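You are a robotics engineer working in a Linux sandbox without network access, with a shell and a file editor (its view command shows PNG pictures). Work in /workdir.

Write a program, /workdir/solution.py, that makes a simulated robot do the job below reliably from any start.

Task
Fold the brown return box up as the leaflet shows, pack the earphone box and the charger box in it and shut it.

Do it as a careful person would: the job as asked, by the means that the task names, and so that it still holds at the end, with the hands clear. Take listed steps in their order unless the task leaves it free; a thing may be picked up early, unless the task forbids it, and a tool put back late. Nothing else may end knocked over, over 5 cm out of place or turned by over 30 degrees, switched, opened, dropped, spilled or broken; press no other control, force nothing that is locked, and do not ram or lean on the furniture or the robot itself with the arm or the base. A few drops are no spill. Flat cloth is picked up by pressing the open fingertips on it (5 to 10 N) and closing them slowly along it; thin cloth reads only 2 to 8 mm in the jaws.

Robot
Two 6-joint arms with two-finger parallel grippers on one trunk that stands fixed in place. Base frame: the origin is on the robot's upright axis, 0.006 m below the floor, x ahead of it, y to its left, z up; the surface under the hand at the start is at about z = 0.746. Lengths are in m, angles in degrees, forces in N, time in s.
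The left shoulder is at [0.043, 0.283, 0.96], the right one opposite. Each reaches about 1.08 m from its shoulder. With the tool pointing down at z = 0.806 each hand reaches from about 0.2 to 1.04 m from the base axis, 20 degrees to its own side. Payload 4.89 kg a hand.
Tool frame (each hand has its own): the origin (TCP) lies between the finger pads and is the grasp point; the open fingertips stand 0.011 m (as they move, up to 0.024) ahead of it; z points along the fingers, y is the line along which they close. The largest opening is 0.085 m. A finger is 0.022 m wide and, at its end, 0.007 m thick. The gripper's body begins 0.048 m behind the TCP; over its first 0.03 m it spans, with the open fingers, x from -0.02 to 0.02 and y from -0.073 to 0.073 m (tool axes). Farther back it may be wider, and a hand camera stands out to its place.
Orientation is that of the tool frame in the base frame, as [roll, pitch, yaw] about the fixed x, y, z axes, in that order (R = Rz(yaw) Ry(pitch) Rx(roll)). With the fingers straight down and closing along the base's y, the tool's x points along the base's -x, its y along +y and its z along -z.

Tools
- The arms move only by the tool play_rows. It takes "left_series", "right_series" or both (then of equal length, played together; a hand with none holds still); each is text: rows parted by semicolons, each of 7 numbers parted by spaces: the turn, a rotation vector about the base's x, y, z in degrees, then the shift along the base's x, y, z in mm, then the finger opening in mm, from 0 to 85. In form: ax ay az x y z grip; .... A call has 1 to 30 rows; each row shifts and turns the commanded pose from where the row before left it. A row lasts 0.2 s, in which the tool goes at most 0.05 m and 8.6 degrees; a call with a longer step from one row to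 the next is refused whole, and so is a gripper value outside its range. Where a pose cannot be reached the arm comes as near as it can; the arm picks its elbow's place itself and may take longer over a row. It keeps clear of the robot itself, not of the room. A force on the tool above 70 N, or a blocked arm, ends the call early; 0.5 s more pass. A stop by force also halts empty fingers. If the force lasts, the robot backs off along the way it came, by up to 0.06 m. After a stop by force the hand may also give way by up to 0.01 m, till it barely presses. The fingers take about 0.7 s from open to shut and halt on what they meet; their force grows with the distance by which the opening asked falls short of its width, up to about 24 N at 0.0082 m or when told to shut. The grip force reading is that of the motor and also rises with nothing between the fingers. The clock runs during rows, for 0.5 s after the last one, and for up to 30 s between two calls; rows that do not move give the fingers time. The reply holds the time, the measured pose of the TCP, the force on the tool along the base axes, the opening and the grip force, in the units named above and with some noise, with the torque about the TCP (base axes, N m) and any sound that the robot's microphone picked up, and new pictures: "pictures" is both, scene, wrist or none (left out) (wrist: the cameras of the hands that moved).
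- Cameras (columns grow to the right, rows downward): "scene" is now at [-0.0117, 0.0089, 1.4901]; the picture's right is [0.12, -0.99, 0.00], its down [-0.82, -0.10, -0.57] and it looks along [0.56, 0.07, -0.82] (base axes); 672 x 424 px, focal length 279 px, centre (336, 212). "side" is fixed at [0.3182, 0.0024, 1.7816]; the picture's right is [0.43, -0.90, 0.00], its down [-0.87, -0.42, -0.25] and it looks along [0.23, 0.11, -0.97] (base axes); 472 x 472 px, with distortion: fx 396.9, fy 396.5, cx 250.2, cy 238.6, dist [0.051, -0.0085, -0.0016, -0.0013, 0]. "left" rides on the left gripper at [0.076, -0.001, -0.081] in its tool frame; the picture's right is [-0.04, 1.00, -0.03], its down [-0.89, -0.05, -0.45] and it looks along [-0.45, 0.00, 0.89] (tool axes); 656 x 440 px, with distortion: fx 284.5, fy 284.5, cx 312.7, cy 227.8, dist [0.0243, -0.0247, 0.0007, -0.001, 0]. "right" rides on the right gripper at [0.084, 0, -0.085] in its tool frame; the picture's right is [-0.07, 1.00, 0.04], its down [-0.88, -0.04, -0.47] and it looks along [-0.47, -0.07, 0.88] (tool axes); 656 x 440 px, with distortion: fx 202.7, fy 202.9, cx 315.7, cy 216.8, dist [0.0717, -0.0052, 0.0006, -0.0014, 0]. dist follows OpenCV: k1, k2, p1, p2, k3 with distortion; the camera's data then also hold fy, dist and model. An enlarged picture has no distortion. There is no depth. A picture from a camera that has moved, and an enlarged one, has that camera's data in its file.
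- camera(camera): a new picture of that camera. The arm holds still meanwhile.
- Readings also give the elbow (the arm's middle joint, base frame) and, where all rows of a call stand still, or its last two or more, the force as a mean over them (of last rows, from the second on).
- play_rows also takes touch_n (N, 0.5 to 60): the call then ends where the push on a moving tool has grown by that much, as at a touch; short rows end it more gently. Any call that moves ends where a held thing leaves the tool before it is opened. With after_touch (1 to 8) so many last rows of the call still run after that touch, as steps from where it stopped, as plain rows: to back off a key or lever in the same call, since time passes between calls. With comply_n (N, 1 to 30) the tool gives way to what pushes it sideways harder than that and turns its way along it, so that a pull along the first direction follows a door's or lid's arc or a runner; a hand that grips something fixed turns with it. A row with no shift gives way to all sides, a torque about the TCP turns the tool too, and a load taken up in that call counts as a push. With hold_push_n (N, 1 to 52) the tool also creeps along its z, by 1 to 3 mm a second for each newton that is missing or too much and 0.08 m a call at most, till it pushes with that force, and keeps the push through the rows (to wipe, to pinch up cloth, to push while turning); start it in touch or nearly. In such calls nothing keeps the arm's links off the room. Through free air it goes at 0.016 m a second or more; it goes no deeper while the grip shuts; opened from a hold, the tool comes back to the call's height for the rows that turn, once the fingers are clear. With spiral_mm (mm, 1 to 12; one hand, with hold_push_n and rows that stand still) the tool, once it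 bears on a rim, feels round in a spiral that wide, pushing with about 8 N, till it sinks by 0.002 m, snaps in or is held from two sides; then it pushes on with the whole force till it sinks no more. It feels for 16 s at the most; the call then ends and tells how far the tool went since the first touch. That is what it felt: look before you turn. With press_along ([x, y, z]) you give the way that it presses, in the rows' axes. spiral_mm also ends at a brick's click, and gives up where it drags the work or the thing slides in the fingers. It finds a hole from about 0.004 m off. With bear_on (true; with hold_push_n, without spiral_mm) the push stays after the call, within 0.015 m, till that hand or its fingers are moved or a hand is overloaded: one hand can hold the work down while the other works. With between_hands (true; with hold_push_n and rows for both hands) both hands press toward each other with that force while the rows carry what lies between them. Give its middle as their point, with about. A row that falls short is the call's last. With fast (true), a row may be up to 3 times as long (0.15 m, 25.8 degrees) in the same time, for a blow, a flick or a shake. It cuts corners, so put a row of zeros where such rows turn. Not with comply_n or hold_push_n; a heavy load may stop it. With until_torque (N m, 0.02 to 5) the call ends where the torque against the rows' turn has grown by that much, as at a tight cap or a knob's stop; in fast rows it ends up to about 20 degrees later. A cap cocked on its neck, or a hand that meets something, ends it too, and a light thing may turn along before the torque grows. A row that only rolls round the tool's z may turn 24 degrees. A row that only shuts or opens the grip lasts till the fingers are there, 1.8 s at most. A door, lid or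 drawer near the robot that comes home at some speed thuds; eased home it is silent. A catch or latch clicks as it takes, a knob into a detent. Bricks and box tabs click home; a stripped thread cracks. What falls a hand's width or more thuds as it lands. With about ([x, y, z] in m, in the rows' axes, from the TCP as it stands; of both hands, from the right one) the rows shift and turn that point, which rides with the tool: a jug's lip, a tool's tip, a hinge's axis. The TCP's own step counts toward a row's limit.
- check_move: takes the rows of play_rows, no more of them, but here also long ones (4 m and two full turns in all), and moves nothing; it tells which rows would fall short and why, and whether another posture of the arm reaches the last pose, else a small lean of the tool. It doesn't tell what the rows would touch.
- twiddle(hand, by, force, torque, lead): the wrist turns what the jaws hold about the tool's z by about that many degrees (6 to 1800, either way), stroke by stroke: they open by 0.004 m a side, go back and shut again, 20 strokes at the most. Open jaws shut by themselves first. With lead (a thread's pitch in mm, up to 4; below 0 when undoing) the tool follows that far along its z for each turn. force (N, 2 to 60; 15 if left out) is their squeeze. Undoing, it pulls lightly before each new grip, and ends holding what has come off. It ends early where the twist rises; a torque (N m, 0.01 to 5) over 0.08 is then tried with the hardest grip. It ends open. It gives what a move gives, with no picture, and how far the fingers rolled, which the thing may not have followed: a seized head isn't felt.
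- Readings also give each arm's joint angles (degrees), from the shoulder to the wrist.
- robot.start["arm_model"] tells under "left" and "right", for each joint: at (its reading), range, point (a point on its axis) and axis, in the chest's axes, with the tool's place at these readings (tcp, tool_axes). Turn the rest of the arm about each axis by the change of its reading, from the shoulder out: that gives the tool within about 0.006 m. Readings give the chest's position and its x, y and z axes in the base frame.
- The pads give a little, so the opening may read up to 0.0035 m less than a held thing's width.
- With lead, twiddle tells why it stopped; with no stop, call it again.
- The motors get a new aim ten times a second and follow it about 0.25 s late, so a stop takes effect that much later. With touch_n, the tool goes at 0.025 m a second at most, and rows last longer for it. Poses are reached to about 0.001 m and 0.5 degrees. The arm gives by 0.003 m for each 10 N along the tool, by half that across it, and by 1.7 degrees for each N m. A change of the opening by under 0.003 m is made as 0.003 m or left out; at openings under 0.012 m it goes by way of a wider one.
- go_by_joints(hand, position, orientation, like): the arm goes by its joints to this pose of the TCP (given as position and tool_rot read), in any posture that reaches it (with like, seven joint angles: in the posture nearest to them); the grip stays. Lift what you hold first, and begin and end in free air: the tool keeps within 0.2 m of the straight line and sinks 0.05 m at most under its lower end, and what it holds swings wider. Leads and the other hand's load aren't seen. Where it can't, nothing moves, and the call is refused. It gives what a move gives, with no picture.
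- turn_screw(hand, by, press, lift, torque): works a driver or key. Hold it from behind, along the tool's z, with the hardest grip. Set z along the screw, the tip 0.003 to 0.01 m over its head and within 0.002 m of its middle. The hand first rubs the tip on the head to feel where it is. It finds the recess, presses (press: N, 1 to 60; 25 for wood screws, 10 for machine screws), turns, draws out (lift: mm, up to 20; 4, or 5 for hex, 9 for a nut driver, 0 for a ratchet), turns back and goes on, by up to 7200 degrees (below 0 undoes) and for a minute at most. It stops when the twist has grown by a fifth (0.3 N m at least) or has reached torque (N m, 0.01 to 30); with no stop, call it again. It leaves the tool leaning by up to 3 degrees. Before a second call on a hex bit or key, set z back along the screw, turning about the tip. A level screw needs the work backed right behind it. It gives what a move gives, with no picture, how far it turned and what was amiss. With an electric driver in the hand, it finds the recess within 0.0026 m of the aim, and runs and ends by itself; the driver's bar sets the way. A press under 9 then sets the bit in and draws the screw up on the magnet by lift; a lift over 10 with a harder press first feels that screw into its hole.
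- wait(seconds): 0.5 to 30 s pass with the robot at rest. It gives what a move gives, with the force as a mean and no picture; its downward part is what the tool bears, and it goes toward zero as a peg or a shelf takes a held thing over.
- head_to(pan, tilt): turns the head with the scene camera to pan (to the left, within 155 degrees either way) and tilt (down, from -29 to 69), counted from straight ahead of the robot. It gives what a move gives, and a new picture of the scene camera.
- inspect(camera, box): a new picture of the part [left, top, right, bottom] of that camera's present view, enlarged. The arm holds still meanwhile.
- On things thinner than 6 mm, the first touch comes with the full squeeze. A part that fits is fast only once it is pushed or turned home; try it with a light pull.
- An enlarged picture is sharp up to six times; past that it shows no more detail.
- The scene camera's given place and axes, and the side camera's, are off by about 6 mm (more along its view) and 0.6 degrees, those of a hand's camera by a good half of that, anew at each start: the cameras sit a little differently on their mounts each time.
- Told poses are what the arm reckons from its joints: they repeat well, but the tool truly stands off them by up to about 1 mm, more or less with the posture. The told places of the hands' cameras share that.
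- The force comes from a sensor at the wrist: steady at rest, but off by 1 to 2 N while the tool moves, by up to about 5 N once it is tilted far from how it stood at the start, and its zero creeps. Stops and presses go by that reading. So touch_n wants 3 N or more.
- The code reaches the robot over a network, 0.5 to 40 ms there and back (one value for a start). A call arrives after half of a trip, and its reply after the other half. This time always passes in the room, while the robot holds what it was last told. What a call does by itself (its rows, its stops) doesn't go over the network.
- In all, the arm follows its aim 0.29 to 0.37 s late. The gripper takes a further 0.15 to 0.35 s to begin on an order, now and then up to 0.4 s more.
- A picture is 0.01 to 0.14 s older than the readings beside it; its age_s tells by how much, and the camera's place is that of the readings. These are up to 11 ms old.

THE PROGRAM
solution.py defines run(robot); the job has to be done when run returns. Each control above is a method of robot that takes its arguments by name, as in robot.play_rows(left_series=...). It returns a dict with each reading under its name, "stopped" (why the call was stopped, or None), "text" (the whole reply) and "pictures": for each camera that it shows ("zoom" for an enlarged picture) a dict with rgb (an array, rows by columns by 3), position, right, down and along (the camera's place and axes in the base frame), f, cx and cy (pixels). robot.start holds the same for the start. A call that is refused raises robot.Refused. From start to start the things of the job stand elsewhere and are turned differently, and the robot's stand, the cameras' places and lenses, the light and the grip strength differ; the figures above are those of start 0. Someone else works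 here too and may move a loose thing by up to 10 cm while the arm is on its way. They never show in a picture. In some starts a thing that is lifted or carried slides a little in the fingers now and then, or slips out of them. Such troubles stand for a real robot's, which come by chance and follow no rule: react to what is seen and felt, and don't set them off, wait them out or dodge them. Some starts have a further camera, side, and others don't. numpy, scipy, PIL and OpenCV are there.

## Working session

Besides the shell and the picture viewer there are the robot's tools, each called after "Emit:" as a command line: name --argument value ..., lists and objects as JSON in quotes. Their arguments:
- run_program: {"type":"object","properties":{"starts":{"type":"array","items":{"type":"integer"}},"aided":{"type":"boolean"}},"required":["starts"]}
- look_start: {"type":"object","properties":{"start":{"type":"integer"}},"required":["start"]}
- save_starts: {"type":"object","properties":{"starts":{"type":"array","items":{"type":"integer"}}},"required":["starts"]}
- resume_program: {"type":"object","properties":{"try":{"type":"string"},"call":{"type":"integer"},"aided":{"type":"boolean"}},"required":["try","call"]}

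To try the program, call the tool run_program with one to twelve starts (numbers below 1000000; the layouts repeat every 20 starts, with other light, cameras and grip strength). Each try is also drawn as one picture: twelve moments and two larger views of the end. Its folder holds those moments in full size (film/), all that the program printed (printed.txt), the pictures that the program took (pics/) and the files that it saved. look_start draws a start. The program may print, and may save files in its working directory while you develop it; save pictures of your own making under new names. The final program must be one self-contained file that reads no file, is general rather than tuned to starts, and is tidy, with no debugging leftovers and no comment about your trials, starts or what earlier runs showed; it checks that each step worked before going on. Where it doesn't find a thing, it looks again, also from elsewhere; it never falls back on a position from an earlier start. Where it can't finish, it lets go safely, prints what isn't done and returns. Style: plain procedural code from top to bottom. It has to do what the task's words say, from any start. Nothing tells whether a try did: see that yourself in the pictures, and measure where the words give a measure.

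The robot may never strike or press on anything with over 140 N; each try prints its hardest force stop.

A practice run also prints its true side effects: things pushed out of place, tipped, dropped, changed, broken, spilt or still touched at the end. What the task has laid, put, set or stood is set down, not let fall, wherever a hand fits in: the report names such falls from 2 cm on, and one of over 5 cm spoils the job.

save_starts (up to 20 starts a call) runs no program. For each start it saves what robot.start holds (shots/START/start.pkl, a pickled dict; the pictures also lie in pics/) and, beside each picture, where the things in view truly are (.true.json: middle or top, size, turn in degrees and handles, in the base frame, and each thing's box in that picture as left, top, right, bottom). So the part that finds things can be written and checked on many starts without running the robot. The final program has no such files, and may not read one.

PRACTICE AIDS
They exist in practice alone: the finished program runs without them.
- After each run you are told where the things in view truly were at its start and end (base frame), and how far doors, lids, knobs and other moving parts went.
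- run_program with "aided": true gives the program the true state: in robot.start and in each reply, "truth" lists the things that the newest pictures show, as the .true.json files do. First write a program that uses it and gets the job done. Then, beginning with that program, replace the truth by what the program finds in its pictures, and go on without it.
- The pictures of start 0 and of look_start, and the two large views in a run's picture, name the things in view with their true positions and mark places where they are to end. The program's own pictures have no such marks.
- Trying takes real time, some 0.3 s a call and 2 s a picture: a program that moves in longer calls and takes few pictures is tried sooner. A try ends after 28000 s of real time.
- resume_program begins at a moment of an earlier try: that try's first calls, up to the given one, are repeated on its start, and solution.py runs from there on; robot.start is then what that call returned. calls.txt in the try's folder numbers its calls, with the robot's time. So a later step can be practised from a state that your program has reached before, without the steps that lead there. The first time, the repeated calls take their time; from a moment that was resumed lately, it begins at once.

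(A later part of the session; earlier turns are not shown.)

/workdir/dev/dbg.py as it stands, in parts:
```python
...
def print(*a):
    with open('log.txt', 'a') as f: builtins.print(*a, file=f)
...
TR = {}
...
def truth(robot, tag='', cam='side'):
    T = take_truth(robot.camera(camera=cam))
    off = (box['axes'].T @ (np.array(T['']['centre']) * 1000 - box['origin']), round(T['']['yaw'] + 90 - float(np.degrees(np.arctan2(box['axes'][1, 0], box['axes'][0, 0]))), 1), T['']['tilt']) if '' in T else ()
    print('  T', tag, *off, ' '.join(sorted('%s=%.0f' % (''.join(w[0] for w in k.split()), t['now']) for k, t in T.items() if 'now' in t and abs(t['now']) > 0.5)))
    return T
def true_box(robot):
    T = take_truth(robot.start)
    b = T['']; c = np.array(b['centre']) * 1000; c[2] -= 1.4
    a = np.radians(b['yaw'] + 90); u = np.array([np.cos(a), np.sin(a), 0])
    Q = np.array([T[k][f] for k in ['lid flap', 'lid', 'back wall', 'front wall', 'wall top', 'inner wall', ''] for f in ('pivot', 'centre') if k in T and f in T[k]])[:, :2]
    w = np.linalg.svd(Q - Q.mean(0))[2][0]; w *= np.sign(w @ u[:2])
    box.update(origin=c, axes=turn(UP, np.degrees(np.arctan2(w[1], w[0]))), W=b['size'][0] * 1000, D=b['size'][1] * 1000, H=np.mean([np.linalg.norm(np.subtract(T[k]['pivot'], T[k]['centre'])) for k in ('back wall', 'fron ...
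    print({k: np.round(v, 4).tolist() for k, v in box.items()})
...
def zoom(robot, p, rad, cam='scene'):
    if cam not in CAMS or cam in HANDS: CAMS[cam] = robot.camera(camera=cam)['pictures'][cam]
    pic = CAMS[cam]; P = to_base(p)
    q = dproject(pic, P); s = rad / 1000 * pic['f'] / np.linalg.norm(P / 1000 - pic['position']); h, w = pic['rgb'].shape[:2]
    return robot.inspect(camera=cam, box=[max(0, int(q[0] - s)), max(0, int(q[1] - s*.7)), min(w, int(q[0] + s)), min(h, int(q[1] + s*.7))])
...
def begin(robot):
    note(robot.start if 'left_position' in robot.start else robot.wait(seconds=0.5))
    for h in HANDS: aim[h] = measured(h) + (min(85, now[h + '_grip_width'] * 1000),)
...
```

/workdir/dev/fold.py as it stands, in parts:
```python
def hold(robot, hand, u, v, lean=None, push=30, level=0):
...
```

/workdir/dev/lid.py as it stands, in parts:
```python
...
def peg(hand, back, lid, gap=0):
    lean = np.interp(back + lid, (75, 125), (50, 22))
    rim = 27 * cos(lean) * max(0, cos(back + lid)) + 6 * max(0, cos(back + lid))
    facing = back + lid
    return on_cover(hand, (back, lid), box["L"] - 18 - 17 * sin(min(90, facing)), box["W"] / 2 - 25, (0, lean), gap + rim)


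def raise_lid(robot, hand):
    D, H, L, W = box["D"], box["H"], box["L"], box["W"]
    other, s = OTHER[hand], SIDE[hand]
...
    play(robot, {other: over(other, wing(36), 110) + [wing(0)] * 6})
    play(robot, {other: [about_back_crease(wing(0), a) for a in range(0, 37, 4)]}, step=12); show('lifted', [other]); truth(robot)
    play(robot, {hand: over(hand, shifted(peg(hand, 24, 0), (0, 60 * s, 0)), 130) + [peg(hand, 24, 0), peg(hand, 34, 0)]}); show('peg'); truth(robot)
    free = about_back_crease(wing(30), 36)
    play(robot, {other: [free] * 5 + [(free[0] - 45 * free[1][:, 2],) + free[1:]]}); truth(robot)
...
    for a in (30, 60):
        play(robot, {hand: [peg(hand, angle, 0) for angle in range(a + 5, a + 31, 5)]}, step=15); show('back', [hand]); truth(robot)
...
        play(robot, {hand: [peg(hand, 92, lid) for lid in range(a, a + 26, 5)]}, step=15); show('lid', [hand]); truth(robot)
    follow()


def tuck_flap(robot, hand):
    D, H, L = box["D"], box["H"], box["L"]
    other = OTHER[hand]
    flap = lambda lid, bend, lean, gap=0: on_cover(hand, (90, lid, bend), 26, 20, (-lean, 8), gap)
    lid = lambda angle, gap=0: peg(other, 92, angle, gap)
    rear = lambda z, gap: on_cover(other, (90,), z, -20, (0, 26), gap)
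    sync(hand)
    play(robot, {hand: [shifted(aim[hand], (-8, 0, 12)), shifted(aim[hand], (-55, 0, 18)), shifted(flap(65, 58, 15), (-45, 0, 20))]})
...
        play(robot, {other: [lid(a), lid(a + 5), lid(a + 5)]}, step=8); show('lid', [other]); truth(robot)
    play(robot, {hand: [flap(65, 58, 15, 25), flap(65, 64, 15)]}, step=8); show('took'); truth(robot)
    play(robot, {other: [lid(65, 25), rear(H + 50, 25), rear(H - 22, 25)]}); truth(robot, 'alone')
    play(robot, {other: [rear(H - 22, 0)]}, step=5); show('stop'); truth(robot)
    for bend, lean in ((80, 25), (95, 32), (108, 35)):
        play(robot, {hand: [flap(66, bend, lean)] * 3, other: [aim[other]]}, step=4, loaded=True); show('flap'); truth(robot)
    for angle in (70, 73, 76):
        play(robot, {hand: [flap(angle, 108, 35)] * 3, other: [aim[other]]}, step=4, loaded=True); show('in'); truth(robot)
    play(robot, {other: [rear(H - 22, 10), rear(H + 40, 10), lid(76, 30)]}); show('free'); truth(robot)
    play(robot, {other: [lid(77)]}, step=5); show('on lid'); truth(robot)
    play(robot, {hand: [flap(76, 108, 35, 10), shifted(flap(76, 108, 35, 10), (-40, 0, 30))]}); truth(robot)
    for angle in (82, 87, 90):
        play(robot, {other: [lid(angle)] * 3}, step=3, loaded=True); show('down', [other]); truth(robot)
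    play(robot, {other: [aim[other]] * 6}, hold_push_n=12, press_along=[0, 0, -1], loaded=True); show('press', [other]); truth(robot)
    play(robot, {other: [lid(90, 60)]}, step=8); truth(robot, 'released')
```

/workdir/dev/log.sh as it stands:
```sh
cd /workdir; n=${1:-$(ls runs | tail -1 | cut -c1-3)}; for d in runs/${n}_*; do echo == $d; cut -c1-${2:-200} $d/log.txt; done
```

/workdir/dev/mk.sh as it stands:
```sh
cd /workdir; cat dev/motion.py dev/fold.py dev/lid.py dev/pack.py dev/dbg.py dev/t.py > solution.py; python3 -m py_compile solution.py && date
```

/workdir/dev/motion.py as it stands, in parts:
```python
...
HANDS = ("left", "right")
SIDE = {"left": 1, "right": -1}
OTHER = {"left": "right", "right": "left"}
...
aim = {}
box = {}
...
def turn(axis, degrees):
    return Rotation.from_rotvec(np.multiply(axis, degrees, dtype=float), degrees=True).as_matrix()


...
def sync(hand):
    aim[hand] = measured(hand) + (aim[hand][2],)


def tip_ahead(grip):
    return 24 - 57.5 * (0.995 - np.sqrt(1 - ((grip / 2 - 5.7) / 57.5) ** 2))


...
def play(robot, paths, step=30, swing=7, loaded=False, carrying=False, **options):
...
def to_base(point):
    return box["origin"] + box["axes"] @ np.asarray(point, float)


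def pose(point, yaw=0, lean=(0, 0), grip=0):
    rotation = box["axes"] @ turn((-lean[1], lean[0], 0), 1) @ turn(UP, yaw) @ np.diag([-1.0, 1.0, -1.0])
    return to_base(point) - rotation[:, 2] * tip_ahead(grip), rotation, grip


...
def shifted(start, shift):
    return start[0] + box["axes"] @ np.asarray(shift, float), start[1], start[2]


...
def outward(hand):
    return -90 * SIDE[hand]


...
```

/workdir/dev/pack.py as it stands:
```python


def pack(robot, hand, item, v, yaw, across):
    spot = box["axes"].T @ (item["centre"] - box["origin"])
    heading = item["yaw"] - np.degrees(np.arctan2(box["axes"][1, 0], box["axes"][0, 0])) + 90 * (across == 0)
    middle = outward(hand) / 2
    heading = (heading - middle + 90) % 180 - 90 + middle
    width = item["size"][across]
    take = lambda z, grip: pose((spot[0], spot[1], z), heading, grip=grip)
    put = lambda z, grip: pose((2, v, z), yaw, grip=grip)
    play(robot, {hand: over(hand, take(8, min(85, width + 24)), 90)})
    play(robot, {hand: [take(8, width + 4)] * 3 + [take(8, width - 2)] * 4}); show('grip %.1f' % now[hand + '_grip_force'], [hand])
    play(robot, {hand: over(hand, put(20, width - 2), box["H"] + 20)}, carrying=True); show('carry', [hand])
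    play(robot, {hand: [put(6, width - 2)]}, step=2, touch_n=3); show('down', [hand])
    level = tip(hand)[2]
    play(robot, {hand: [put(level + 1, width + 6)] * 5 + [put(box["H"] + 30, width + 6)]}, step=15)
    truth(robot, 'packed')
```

View /workdir/tmp/s.png

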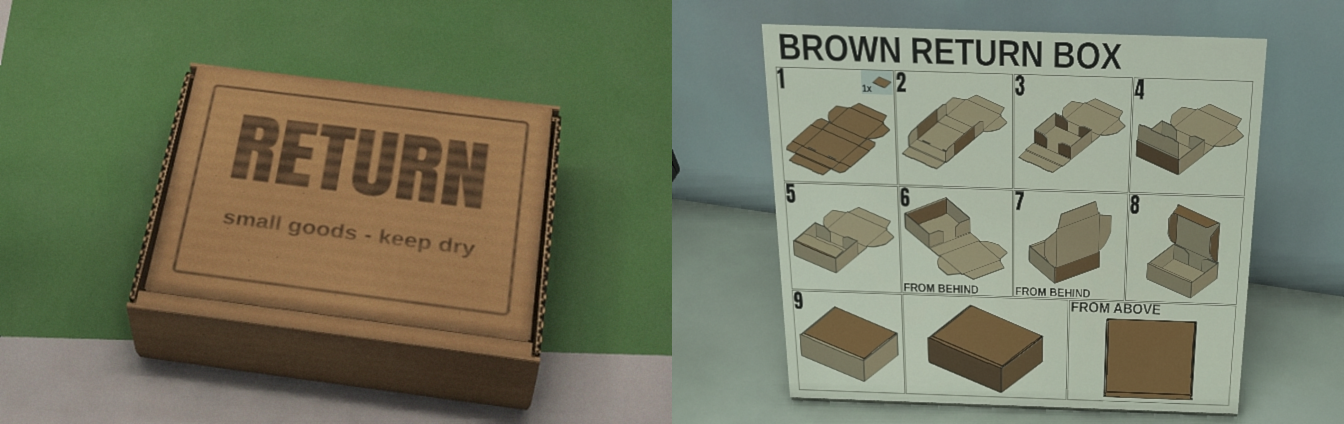

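```bash
cd /workdir
python3 - <<'E'
s=open('dev/lid.py').read()
s=s.replace("""    wing = lambda grip: pose((D / 2 + H + 0.6 * L, -s * (W / 2 - 6), 24), 0, (18, 6 * s), grip)
""","""    def wing(grip):
        rotation = pose((0, 0, 0), 0, (0, 6 * s))[1] @ turn((0, 1, 0), 18)
        return to_base((D / 2 + H + 0.6 * L, -s * (W / 2 - 5.6), 24)) - rotation[:, 2] * tip_ahead(grip), rotation, grip
""")
s=s.replace("hold(robot, other, 4 - D / 2, -45 * s, (-15, -30 * s), 20, H + 4)","hold(robot, other, 7 - D / 2, -30 * s, (-45, 0), 20, H + 5)")
s=s.replace("""    for a in (0, 25):
        play(robot, {hand: [peg(hand, 92, lid) for lid in range(a, a + 21, 5)]}""","""    for a in (0, 30):
        play(robot, {hand: [peg(hand, 92, lid) for lid in range(a, a + 26, 5)]}""")
s=s.replace("for a in (50, 60):","for a in (60,):")
s=s.replace("[shifted(aim[hand], (-10, 0, 15)), shifted(aim[hand], (-50, 0, 25)),","[shifted(aim[hand], (-8, 0, 12)), shifted(aim[hand], (-55, 0, 18)),")
s=s.replace("(90, lid, bend), 22, 20,","(90, lid, bend), 26, 20,")
open('dev/lid.py','w').write(s)
E
cat > dev/t.py <<'E'
def probe(robot, hand, x, y, lean, vlean=0):
    box.update(origin=np.array([0, 0, box['origin'][2]]), axes=np.eye(3))
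    sync(hand); last = aim[hand]; rows = []
    for g in (pose((450, y, 150), outward(hand)), pose((x, y, 60), outward(hand), (-lean, vlean))):
        rows.append(' '.join('%.2f' % k for k in (*Rotation.from_matrix(g[1] @ last[1].T).as_rotvec(degrees=True), *(g[0] - last[0]), 0))); last = g
    return robot.check_move(**{hand + '_series': '; '.join(rows)})['text']
def run(robot):
    begin(robot); true_box(robot)
    pickle.dump((box, TR), open('truth.pkl', 'wb'))
    zoom(robot, (50, 0, 0), 330)
    for hand in HANDS:
        play(robot, {OTHER[hand]: [pose((0, 0, 250), 0, grip=85)[:0] + (np.array([480, -330 * SIDE[hand], 1000.]), np.diag([-1., 1, -1]), 85)]}, step=45, swing=8.5)
        for yaw in (0, -outward(hand), 0, outward(hand)):
            play(robot, {hand: [pose((60, 0, 250), yaw, grip=85)]}, step=45, swing=8.5)
            if yaw: robot.camera(camera=hand)
    play(robot, {'right': [(np.array([480, -330, 1000.]), np.diag([-1., 1, -1]), 85)]}, step=45, swing=8.5)
    zoom(robot, (50, 0, 0), 330); truth(robot)
    if abs(box['W'] - 161) < 1 and abs(box['D'] - 139) < 1:
        print(probe(robot, 'left', 450, 0, 20)); print(probe(robot, 'left', 280, 200, 45))
        for lean in (30, 46):
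            for x in (400, 370, 340, 310, 280, 250, 220):
                print(lean, x, *['X' if 'short by' in probe(robot, 'left', x, y, lean) else '.' for y in range(-200, 201, 50)])
E
sh dev/mk.sh
```

```text
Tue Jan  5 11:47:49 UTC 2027
```

Emit:
run_program --starts '[7,6,14,2]' --aided true

```text
start 7: the program ran to its end; ended at 30 s after 147 calls; force stops 0; side effects: none; picture: runs/035_start7/film.png
truly, at the start (base frame, m): brown return box middle [0.466, -0.011, 0.738], turned -86.0 degrees; earphone box middle [0.401, 0.253, 0.745], turned -80.0 degrees; brown return box inside top [0.468, -0.011, 0.739], turned -86.0 degrees; charger box middle [0.525, -0.25, 0.745], turned 172.0 degrees; brown return box left back ear middle [0.553, 0.101, 0.738], turned to 0.0 degrees (shut 90.0, open 0.0); brown return box left lid wing middle [0.647, 0.096, 0.738], turned to 0.0 degrees (shut 90.0, open 0.0); brown return box left side middle [0.459, 0.095, 0.738], turned to -0.0 degrees (shut 90.0, open 0.0); brown return box back wall middle [0.561, -0.005, 0.738], turned to -0.0 degrees (shut 90.0, open 0.0); brown return box lid middle [0.651, 0.001, 0.738], turned to 0.0 degrees (shut 90.0, open 0.0); brown return box left front ear middle [0.365, 0.089, 0.738], turned to -0.0 degrees (shut 90.0, open 0.0); brown return box right back ear middle [0.567, -0.111, 0.738], turned to 0.0 degrees (shut 90.0, open 0.0); brown return box right side middle [0.473, -0.117, 0.738], turned to -0.0 degrees (shut 90.0, open 0.0); brown return box lid flap middle [0.736, 0.007, 0.738], turned to 0.0 degrees (shut 90.0, open 0.0); leaflet middle [0.884, 0.293, 0.869], turned -77.0 degrees; brown return box right lid wing middle [0.66, -0.094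, 0.738], turned to 0.0 degrees (shut 90.0, open 0.0); brown return box right front ear middle [0.379, -0.124, 0.738], turned to -0.0 degrees (shut 90.0, open 0.0)
truly, at the end (base frame, m): brown return box middle [0.466, -0.011, 0.738], turned -86.0 degrees; earphone box middle [0.401, 0.253, 0.745], turned -80.0 degrees; brown return box inside top [0.468, -0.011, 0.739], turned -86.0 degrees; charger box middle [0.525, -0.25, 0.745], turned 172.0 degrees; green plug middle [0.451, 0.536, 0.741], turned -134.0 degrees; brown return box right side middle [0.473, -0.117, 0.738], turned to -0.0 degrees (shut 90.0, open 0.0); brown return box right front ear middle [0.379, -0.124, 0.738], turned to -0.0 degrees (shut 90.0, open 0.0); brown return box left side middle [0.459, 0.095, 0.738], turned to -0.0 degrees (shut 90.0, open 0.0); brown return box right back ear middle [0.567, -0.111, 0.738], turned to 0.0 degrees (shut 90.0, open 0.0); brown return box left back ear middle [0.553, 0.101, 0.738], turned to 0.0 degrees (shut 90.0, open 0.0); brown return box left front ear middle [0.365, 0.089, 0.738], turned to -0.0 degrees (shut 90.0, open 0.0); green plug middle [0.497, 0.615, 0.741], turned -109.0 degrees; brown return box left lid wing middle [0.647, 0.096, 0.738], turned to 0.0 degrees (shut 90.0, open 0.0); brown return box right lid wing middle [0.66, -0.094, 0.738], turned to 0.0 degrees (shut 90.0, open 0.0); teal t-shirt middle [0.705, -0.584, 0.776], its own corners (two of the hem, then the upper outer ends) [[0.689, -0.551, 0.742], [0.678, -0.576, 0.742], [0.73, -0.655, 0.741], [0.628, -0.492, 0.741]], the middle of its top edge [0.728, -0.527, 0.743], 19% lying open; green lead middle [0.355, 0.617, 0.739]
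truly, parts that move: brown return box left back ear turns from 90 (shut) to 0 (open) degrees: 0 at the start, 0 to 0 on the way, 0 at the end; brown return box left lid wing turns from 90 (shut) to 0 (open) degrees: 0 at the start, 0 to 0 on the way, 0 at the end; brown return box left side turns from 90 (shut) to 0 (open) degrees: -0 at the start, -0 to -0 on the way, -0 at the end; brown return box back wall turns from 90 (shut) to 0 (open) degrees: -0 at the start, -0 to -0 on the way, -0 at the end; brown return box lid turns from 90 (shut) to 0 (open) degrees: 0 at the start, 0 to 0 on the way, 0 at the end; brown return box left front ear turns from 90 (shut) to 0 (open) degrees: -0 at the start, -0 to -0 on the way, -0 at the end; brown return box right back ear turns from 90 (shut) to 0 (open) degrees: 0 at the start, 0 to 0 on the way, 0 at the end; brown return box right side turns from 90 (shut) to 0 (open) degrees: -0 at the start, -0 to -0 on the way, -0 at the end

start 6: the program ran to its end; ended at 30 s after 19 calls; force stops 0; side effects: none; picture: runs/035_start6/film.png
truly, at the start (base frame, m): brown return box middle [0.487, 0.116, 0.737], turned -68.0 degrees; earphone box middle [0.498, 0.411, 0.745], turned 150.0 degrees; brown return box inside top [0.489, 0.116, 0.739], turned -68.0 degrees; charger box middle [0.513, -0.137, 0.745], turned 127.0 degrees; brown return box right side middle [0.529, 0.012, 0.737], turned to -0.0 degrees (shut 90.0, open 0.0); brown return box right back ear middle [0.622, 0.05, 0.737], turned to 0.0 degrees (shut 90.0, open 0.0); green plug middle [0.562, 0.616, 0.741], turned -116.0 degrees; brown return box right front ear middle [0.437, -0.026, 0.737], turned to -0.0 degrees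 (shut 90.0, open 0.0); brown return box right lid wing middle [0.715, 0.099, 0.737], turned to 0.0 degrees (shut 90.0, open 0.0); brown return box left lid wing middle [0.639, 0.286, 0.737], turned to 0.0 degrees (shut 90.0, open 0.0); brown return box left back ear middle [0.538, 0.257, 0.737], turned to 0.0 degrees (shut 90.0, open 0.0); brown return box back wall middle [0.583, 0.154, 0.737], turned to -0.0 degrees (shut 90.0, open 0.0); brown return box front wall middle [0.391, 0.077, 0.737], turned to -0.0 degrees (shut 90.0, open 0.0); green lead middle [0.447, 0.73, 0.738]; brown return box wall top middle [0.361, 0.065, 0.737], turned to -0.0 degrees (shut 90.0, open 0.0); brown return box lid middle [0.674, 0.191, 0.737], turned to 0.0 degrees (shut 90.0, open 0.0)
truly, at the end (base frame, m): brown return box middle [0.487, 0.116, 0.737], turned -68.0 degrees; earphone box middle [0.498, 0.411, 0.745], turned 150.0 degrees; brown return box inside top [0.489, 0.116, 0.739], turned -68.0 degrees; charger box middle [0.513, -0.137, 0.745], turned 127.0 degrees; brown return box left back ear middle [0.538, 0.257, 0.737], turned to 0.0 degrees (shut 90.0, open 0.0); brown return box left side middle [0.445, 0.219, 0.737], turned to -0.0 degrees (shut 90.0, open 0.0); brown return box left lid wing middle [0.639, 0.286, 0.737], turned to 0.0 degrees (shut 90.0, open 0.0); brown return box left front ear middle [0.352, 0.182, 0.737], turned to -0.0 degrees (shut 90.0, open 0.0); brown return box back wall middle [0.583, 0.154, 0.737], turned to -0.0 degrees (shut 90.0, open 0.0); brown return box lid middle [0.674, 0.191, 0.737], turned to 0.0 degrees (shut 90.0, open 0.0); teal t-shirt middle [0.722, -0.477, 0.776], its own corners (two of the hem, then the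 upper outer ends) [[0.71, -0.443, 0.742], [0.696, -0.467, 0.742], [0.741, -0.55, 0.741], [0.654, -0.379, 0.741]], the middle of its top edge [0.75, -0.422, 0.743], 19% lying open; returns basket middle [0.717, -0.471, 0.759], turned -89.0 degrees; brown return box front wall middle [0.391, 0.077, 0.737], turned to -0.0 degrees (shut 90.0, open 0.0); brown return box wall top middle [0.361, 0.065, 0.737], turned to -0.0 degrees (shut 90.0, open 0.0); green plug middle [0.562, 0.616, 0.741], turned -116.0 degrees; brown return box lid flap middle [0.761, 0.227, 0.737], turned to 0.0 degrees (shut 90.0, open 0.0)
truly, parts that move: brown return box right side turns from 90 (shut) to 0 (open) degrees: -0 at the start, -0 to -0 on the way, -0 at the end; brown return box right back ear turns from 90 (shut) to 0 (open) degrees: 0 at the start, 0 to 0 on the way, 0 at the end; brown return box right front ear turns from 90 (shut) to 0 (open) degrees: -0 at the start, -0 to -0 on the way, -0 at the end; brown return box right lid wing turns from 90 (shut) to 0 (open) degrees: 0 at the start, 0 to 0 on the way, 0 at the end; brown return box left lid wing turns from 90 (shut) to 0 (open) degrees: 0 at the start, 0 to 0 on the way, 0 at the end; brown return box left back ear turns from 90 (shut) to 0 (open) degrees: 0 at the start, 0 to 0 on the way, 0 at the end; brown return box back wall turns from 90 (shut) to 0 (open) degrees: -0 at the start, -0 to -0 on the way, -0 at the end; brown return box front wall turns from 90 (shut) to 0 (open) degrees: -0 at the start, -0 to -0 on the way, -0 at the end

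start 14: the program ran to its end; ended at 31 s after 19 calls; force stops 0; side effects: none; picture: runs/035_start14/film.png
truly, at the start (base frame, m): brown return box middle [0.482, 0.05, 0.74], turned -109.0 degrees; earphone box middle [0.433, 0.421, 0.748], turned -8.0 degrees; brown return box inside top [0.484, 0.049, 0.742], turned -109.0 degrees; charger box middle [0.332, -0.132, 0.747], turned -148.0 degrees; leaflet middle [0.852, 0.315, 0.871], turned -77.0 degrees; brown return box right back ear middle [0.544, -0.088, 0.74], turned to 0.0 degrees (shut 90.0, open 0.0); brown return box back wall middle [0.583, 0.015, 0.74], turned to -0.0 degrees (shut 90.0, open 0.0); brown return box right lid wing middle [0.649, -0.113, 0.74], turned to 0.0 degrees (shut 90.0, open 0.0); brown return box right side middle [0.446, -0.054, 0.74], turned to -0.0 degrees (shut 90.0, open 0.0); brown return box lid middle [0.678, -0.019, 0.74], turned to 0.0 degrees (shut 90.0, open 0.0); brown return box left back ear middle [0.617, 0.119, 0.74], turned to 0.0 degrees (shut 90.0, open 0.0); brown return box right front ear middle [0.349, -0.019, 0.74], turned to -0.0 degrees (shut 90.0, open 0.0); brown return box lid flap middle [0.77, -0.051, 0.74], turned to 0.0 degrees (shut 90.0, open 0.0); green plug middle [0.508, 0.611, 0.744], turned -90.0 degrees; brown return box left lid wing middle [0.714, 0.073, 0.74], turned to 0.0 degrees (shut 90.0, open 0.0); brown return box left side middle [0.519, 0.154, 0.74], turned to -0.0 degrees (shut 90.0, open 0.0)
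truly, at the end (base frame, m): brown return box middle [0.482, 0.05, 0.74], turned -109.0 degrees; earphone box middle [0.433, 0.421, 0.748], turned -8.0 degrees; brown return box inside top [0.484, 0.049, 0.742], turned -109.0 degrees; charger box middle [0.332, -0.132, 0.747], turned -148.0 degrees; brown return box left front ear middle [0.422, 0.188, 0.74], turned to -0.0 degrees (shut 90.0, open 0.0); teal t-shirt middle [0.594, -0.505, 0.779], its own corners (two of the hem, then the upper outer ends) [[0.583, -0.47, 0.744], [0.568, -0.493, 0.744], [0.609, -0.578, 0.744], [0.53, -0.403, 0.744]], the middle of its top edge [0.624, -0.452, 0.746], 19% lying open; brown return box left side middle [0.519, 0.154, 0.74], turned to -0.0 degrees (shut 90.0, open 0.0); returns basket middle [0.589, -0.499, 0.762], turned -92.0 degrees; brown return box left back ear middle [0.617, 0.119, 0.74], turned to 0.0 degrees (shut 90.0, open 0.0); brown return box right back ear middle [0.544, -0.088, 0.74], turned to 0.0 degrees (shut 90.0, open 0.0); brown return box front wall middle [0.382, 0.085, 0.74], turned to -0.0 degrees (shut 90.0, open 0.0); brown return box wall top middle [0.352, 0.096, 0.74], turned to -0.0 degrees (shut 90.0, open 0.0); brown return box inner wall middle [0.322, 0.106, 0.74], turned to -0.0 degrees (shut 90.0, open 0.0); brown return box right lid wing middle [0.649, -0.113, 0.74], turned to 0.0 degrees (shut 90.0, open 0.0); brown return box right side middle [0.446, -0.054, 0.74], turned to -0.0 degrees (shut 90.0, open 0.0); green plug middle [0.508, 0.611, 0.744], turned -90.0 degrees
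truly, parts that move: brown return box right back ear turns from 90 (shut) to 0 (open) degrees: 0 at the start, 0 to 0 on the way, 0 at the end; brown return box back wall turns from 90 (shut) to 0 (open) degrees: -0 at the start, -0 to -0 on the way, -0 at the end; brown return box right lid wing turns from 90 (shut) to 0 (open) degrees: 0 at the start, 0 to 0 on the way, 0 at the end; brown return box right side turns from 90 (shut) to 0 (open) degrees: -0 at the start, -0 to -0 on the way, -0 at the end; brown return box lid turns from 90 (shut) to 0 (open) degrees: 0 at the start, 0 to 0 on the way, 0 at the end; brown return box left back ear turns from 90 (shut) to 0 (open) degrees: 0 at the start, 0 to 0 on the way, 0 at the end; brown return box right front ear turns from 90 (shut) to 0 (open) degrees: -0 at the start, -0 to -0 on the way, -0 at the end; brown return box lid flap turns from 90 (shut) to 0 (open) degrees: 0 at the start, 0 to 0 on the way, 0 at the end

start 2: the program ran to its end; ended at 32 s after 19 calls; force stops 0; side effects: none; picture: runs/035_start2/film.png
truly, at the start (base frame, m): brown return box middle [0.54, 0.098, 0.746], turned -101.0 degrees; earphone box middle [0.625, 0.422, 0.754], turned 65.0 degrees; brown return box inside top [0.542, 0.097, 0.748], turned -101.0 degrees; charger box middle [0.619, -0.115, 0.754], turned 178.0 degrees; brown return box right side middle [0.518, -0.02, 0.746], turned to -0.0 degrees (shut 90.0, open 0.0); brown return box right back ear middle [0.616, -0.038, 0.746], turned to 0.0 degrees (shut 90.0, open 0.0); green plug middle [0.611, 0.649, 0.75], turned -89.0 degrees; green plug middle [0.617, 0.668, 0.75], turned -100.0 degrees; brown return box right front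 ear middle [0.42, -0.002, 0.746], turned to -0.0 degrees (shut 90.0, open 0.0); brown return box right lid wing middle [0.716, -0.045, 0.746], turned to 0.0 degrees (shut 90.0, open 0.0); brown return box back wall middle [0.639, 0.079, 0.746], turned to -0.0 degrees (shut 90.0, open 0.0); green lead middle [0.488, 0.676, 0.747]; brown return box front wall middle [0.442, 0.116, 0.746], turned to -0.0 degrees (shut 90.0, open 0.0); brown return box lid middle [0.732, 0.062, 0.746], turned to -0.0 degrees (shut 90.0, open 0.0); brown return box left side middle [0.562, 0.215, 0.746], turned to -0.0 degrees (shut 90.0, open 0.0); brown return box wall top middle [0.412, 0.121, 0.746], turned to -0.0 degrees (shut 90.0, open 0.0)
truly, at the end (base frame, m): brown return box middle [0.54, 0.098, 0.746], turned -101.0 degrees; earphone box middle [0.625, 0.422, 0.754], turned 65.0 degrees; brown return box inside top [0.542, 0.097, 0.748], turned -101.0 degrees; charger box middle [0.619, -0.115, 0.754], turned 178.0 degrees; brown return box left front ear middle [0.463, 0.233, 0.746], turned to -0.0 degrees (shut 90.0, open 0.0); brown return box left side middle [0.562, 0.215, 0.746], turned to -0.0 degrees (shut 90.0, open 0.0); brown return box front wall middle [0.442, 0.116, 0.746], turned to -0.0 degrees (shut 90.0, open 0.0); brown return box wall top middle [0.412, 0.121, 0.746], turned to -0.0 degrees (shut 90.0, open 0.0); brown return box left back ear middle [0.659, 0.197, 0.746], turned to 0.0 degrees (shut 90.0, open 0.0); brown return box inner wall middle [0.382, 0.127, 0.746], turned to -0.0 degrees (shut 90.0, open 0.0); teal t-shirt middle [0.746, -0.492, 0.785], its own corners (two of the hem, then the upper outer ends) [[0.734, -0.458, 0.751],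 [0.72, -0.482, 0.751], [0.765, -0.565, 0.75], [0.678, -0.395, 0.75]], the middle of its top edge [0.774, -0.437, 0.753], 19% lying open; brown return box back wall middle [0.639, 0.079, 0.746], turned to -0.0 degrees (shut 90.0, open 0.0); returns basket middle [0.741, -0.487, 0.769], turned -89.0 degrees; brown return box right side middle [0.518, -0.02, 0.746], turned to -0.0 degrees (shut 90.0, open 0.0); brown return box left lid wing middle [0.755, 0.168, 0.746], turned to 0.0 degrees (shut 90.0, open 0.0); brown return box right back ear middle [0.616, -0.038, 0.746], turned to 0.0 degrees (shut 90.0, open 0.0)
truly, parts that move: brown return box right side turns from 90 (shut) to 0 (open) degrees: -0 at the start, -0 to -0 on the way, -0 at the end; brown return box right back ear turns from 90 (shut) to 0 (open) degrees: 0 at the start, 0 to 0 on the way, 0 at the end; brown return box right front ear turns from 90 (shut) to 0 (open) degrees: -0 at the start, -0 to -0 on the way, -0 at the end; brown return box right lid wing turns from 90 (shut) to 0 (open) degrees: 0 at the start, 0 to 0 on the way, 0 at the end; brown return box back wall turns from 90 (shut) to 0 (open) degrees: -0 at the start, -0 to -0 on the way, -0 at the end; brown return box front wall turns from 90 (shut) to 0 (open) degrees: -0 at the start, -0 to -0 on the way, -0 at the end; brown return box lid turns from 90 (shut) to 0 (open) degrees: -0 at the start, -0 to -0 on the way, -0 at the end; brown return box left side turns from 90 (shut) to 0 (open) degrees: -0 at the start, -0 to -0 on the way, -0 at the end
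```

```bash
cd /workdir && sh dev/log.sh 035 400; ls runs/035_start7/pics; python3 - <<'E'
import cv2,glob,numpy as np
R=[]
for s in (7,6,14,2):
    fs=sorted(glob.glob(f'runs/035_start{s}/pics/*.png')); g=lambda k:[f for f in fs if k in f and '000_' not in f]
    R.append(np.hstack([cv2.resize(cv2.imread(f),(500,330),interpolation=cv2.INTER_AREA) for f in (g('zoom')[0],g('left')[0],g('right')[1])]))
cv2.imwrite('tmp/s.png',np.vstack(R))
E
```

```text
== runs/035_start14
{'origin': [482.0, 50.0, 738.6], 'axes': [[0.9435, 0.3313, 0.0], [-0.3313, 0.9435, 0.0], [0.0, 0.0, 1.0]], 'W': 163.0, 'D': 156.0, 'H': 57.1422}
  T  [0.  0.  1.4] 0.3 0 
== runs/035_start2
{'origin': [540.0, 98.0, 744.6], 'axes': [[0.9831, 0.1831, 0.0], [-0.1831, 0.9831, 0.0], [0.0, 0.0, 1.0]], 'W': 184.0, 'D': 146.0, 'H': 54.9181}
  T  [0.  0.  1.4] -0.4 0 
== runs/035_start6
{'origin': [487.0, 116.0, 735.6], 'axes': [[0.9271, -0.3747, 0.0], [0.3747, 0.9271, 0.0], [0.0, 0.0, 1.0]], 'W': 166.0, 'D': 149.0, 'H': 57.2106}
  T  [0.  0.  1.4] -0.0 0 
== runs/035_start7
{'origin': [466.0, -11.0, 736.6], 'axes': [[0.9978, -0.0662, 0.0], [0.0662, 0.9978, 0.0], [0.0, 0.0, 1.0]], 'W': 161.0, 'D': 139.0, 'H': 51.489}
  T  [0.  0.  1.4] 0.2 0 
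every row is in reach
left hand would fall short: row 2 (row 2: the arm would meet the robot's body; short by 0.075 m and 16.0 degrees; another posture of the arm reaches the last pose)
30 400 . . . . . . . . .
30 370 . . . . . . . . .
30 340 . . . . . . . . X
30 310 . . . . . . . . X
30 280 X . . . . . . . X
30 250 X . . . . . . . X
30 220 X X X X X X X X X
46 400 . . . . . . . . .
46 370 . . . . . . . . X
46 340 X . . . . . . . X
46 310 X . . . . . . . X
46 280 X . . . . . . . X
46 250 X X X X X X X X X
46 220 X X X X X X X X X
000_left.json
000_left.png
000_right.json
000_right.png
000_scene.json
000_scene.png
000_side.json
000_side.png
001_scene.json
001_scene.png
002_zoom.json
002_zoom.png
007_left.json
007_left.png
011_left.json
011_left.png
016_right.json
016_right.png
020_right.json
020_right.png
023_zoom.json
023_zoom.png
024_side.json
024_side.png
```

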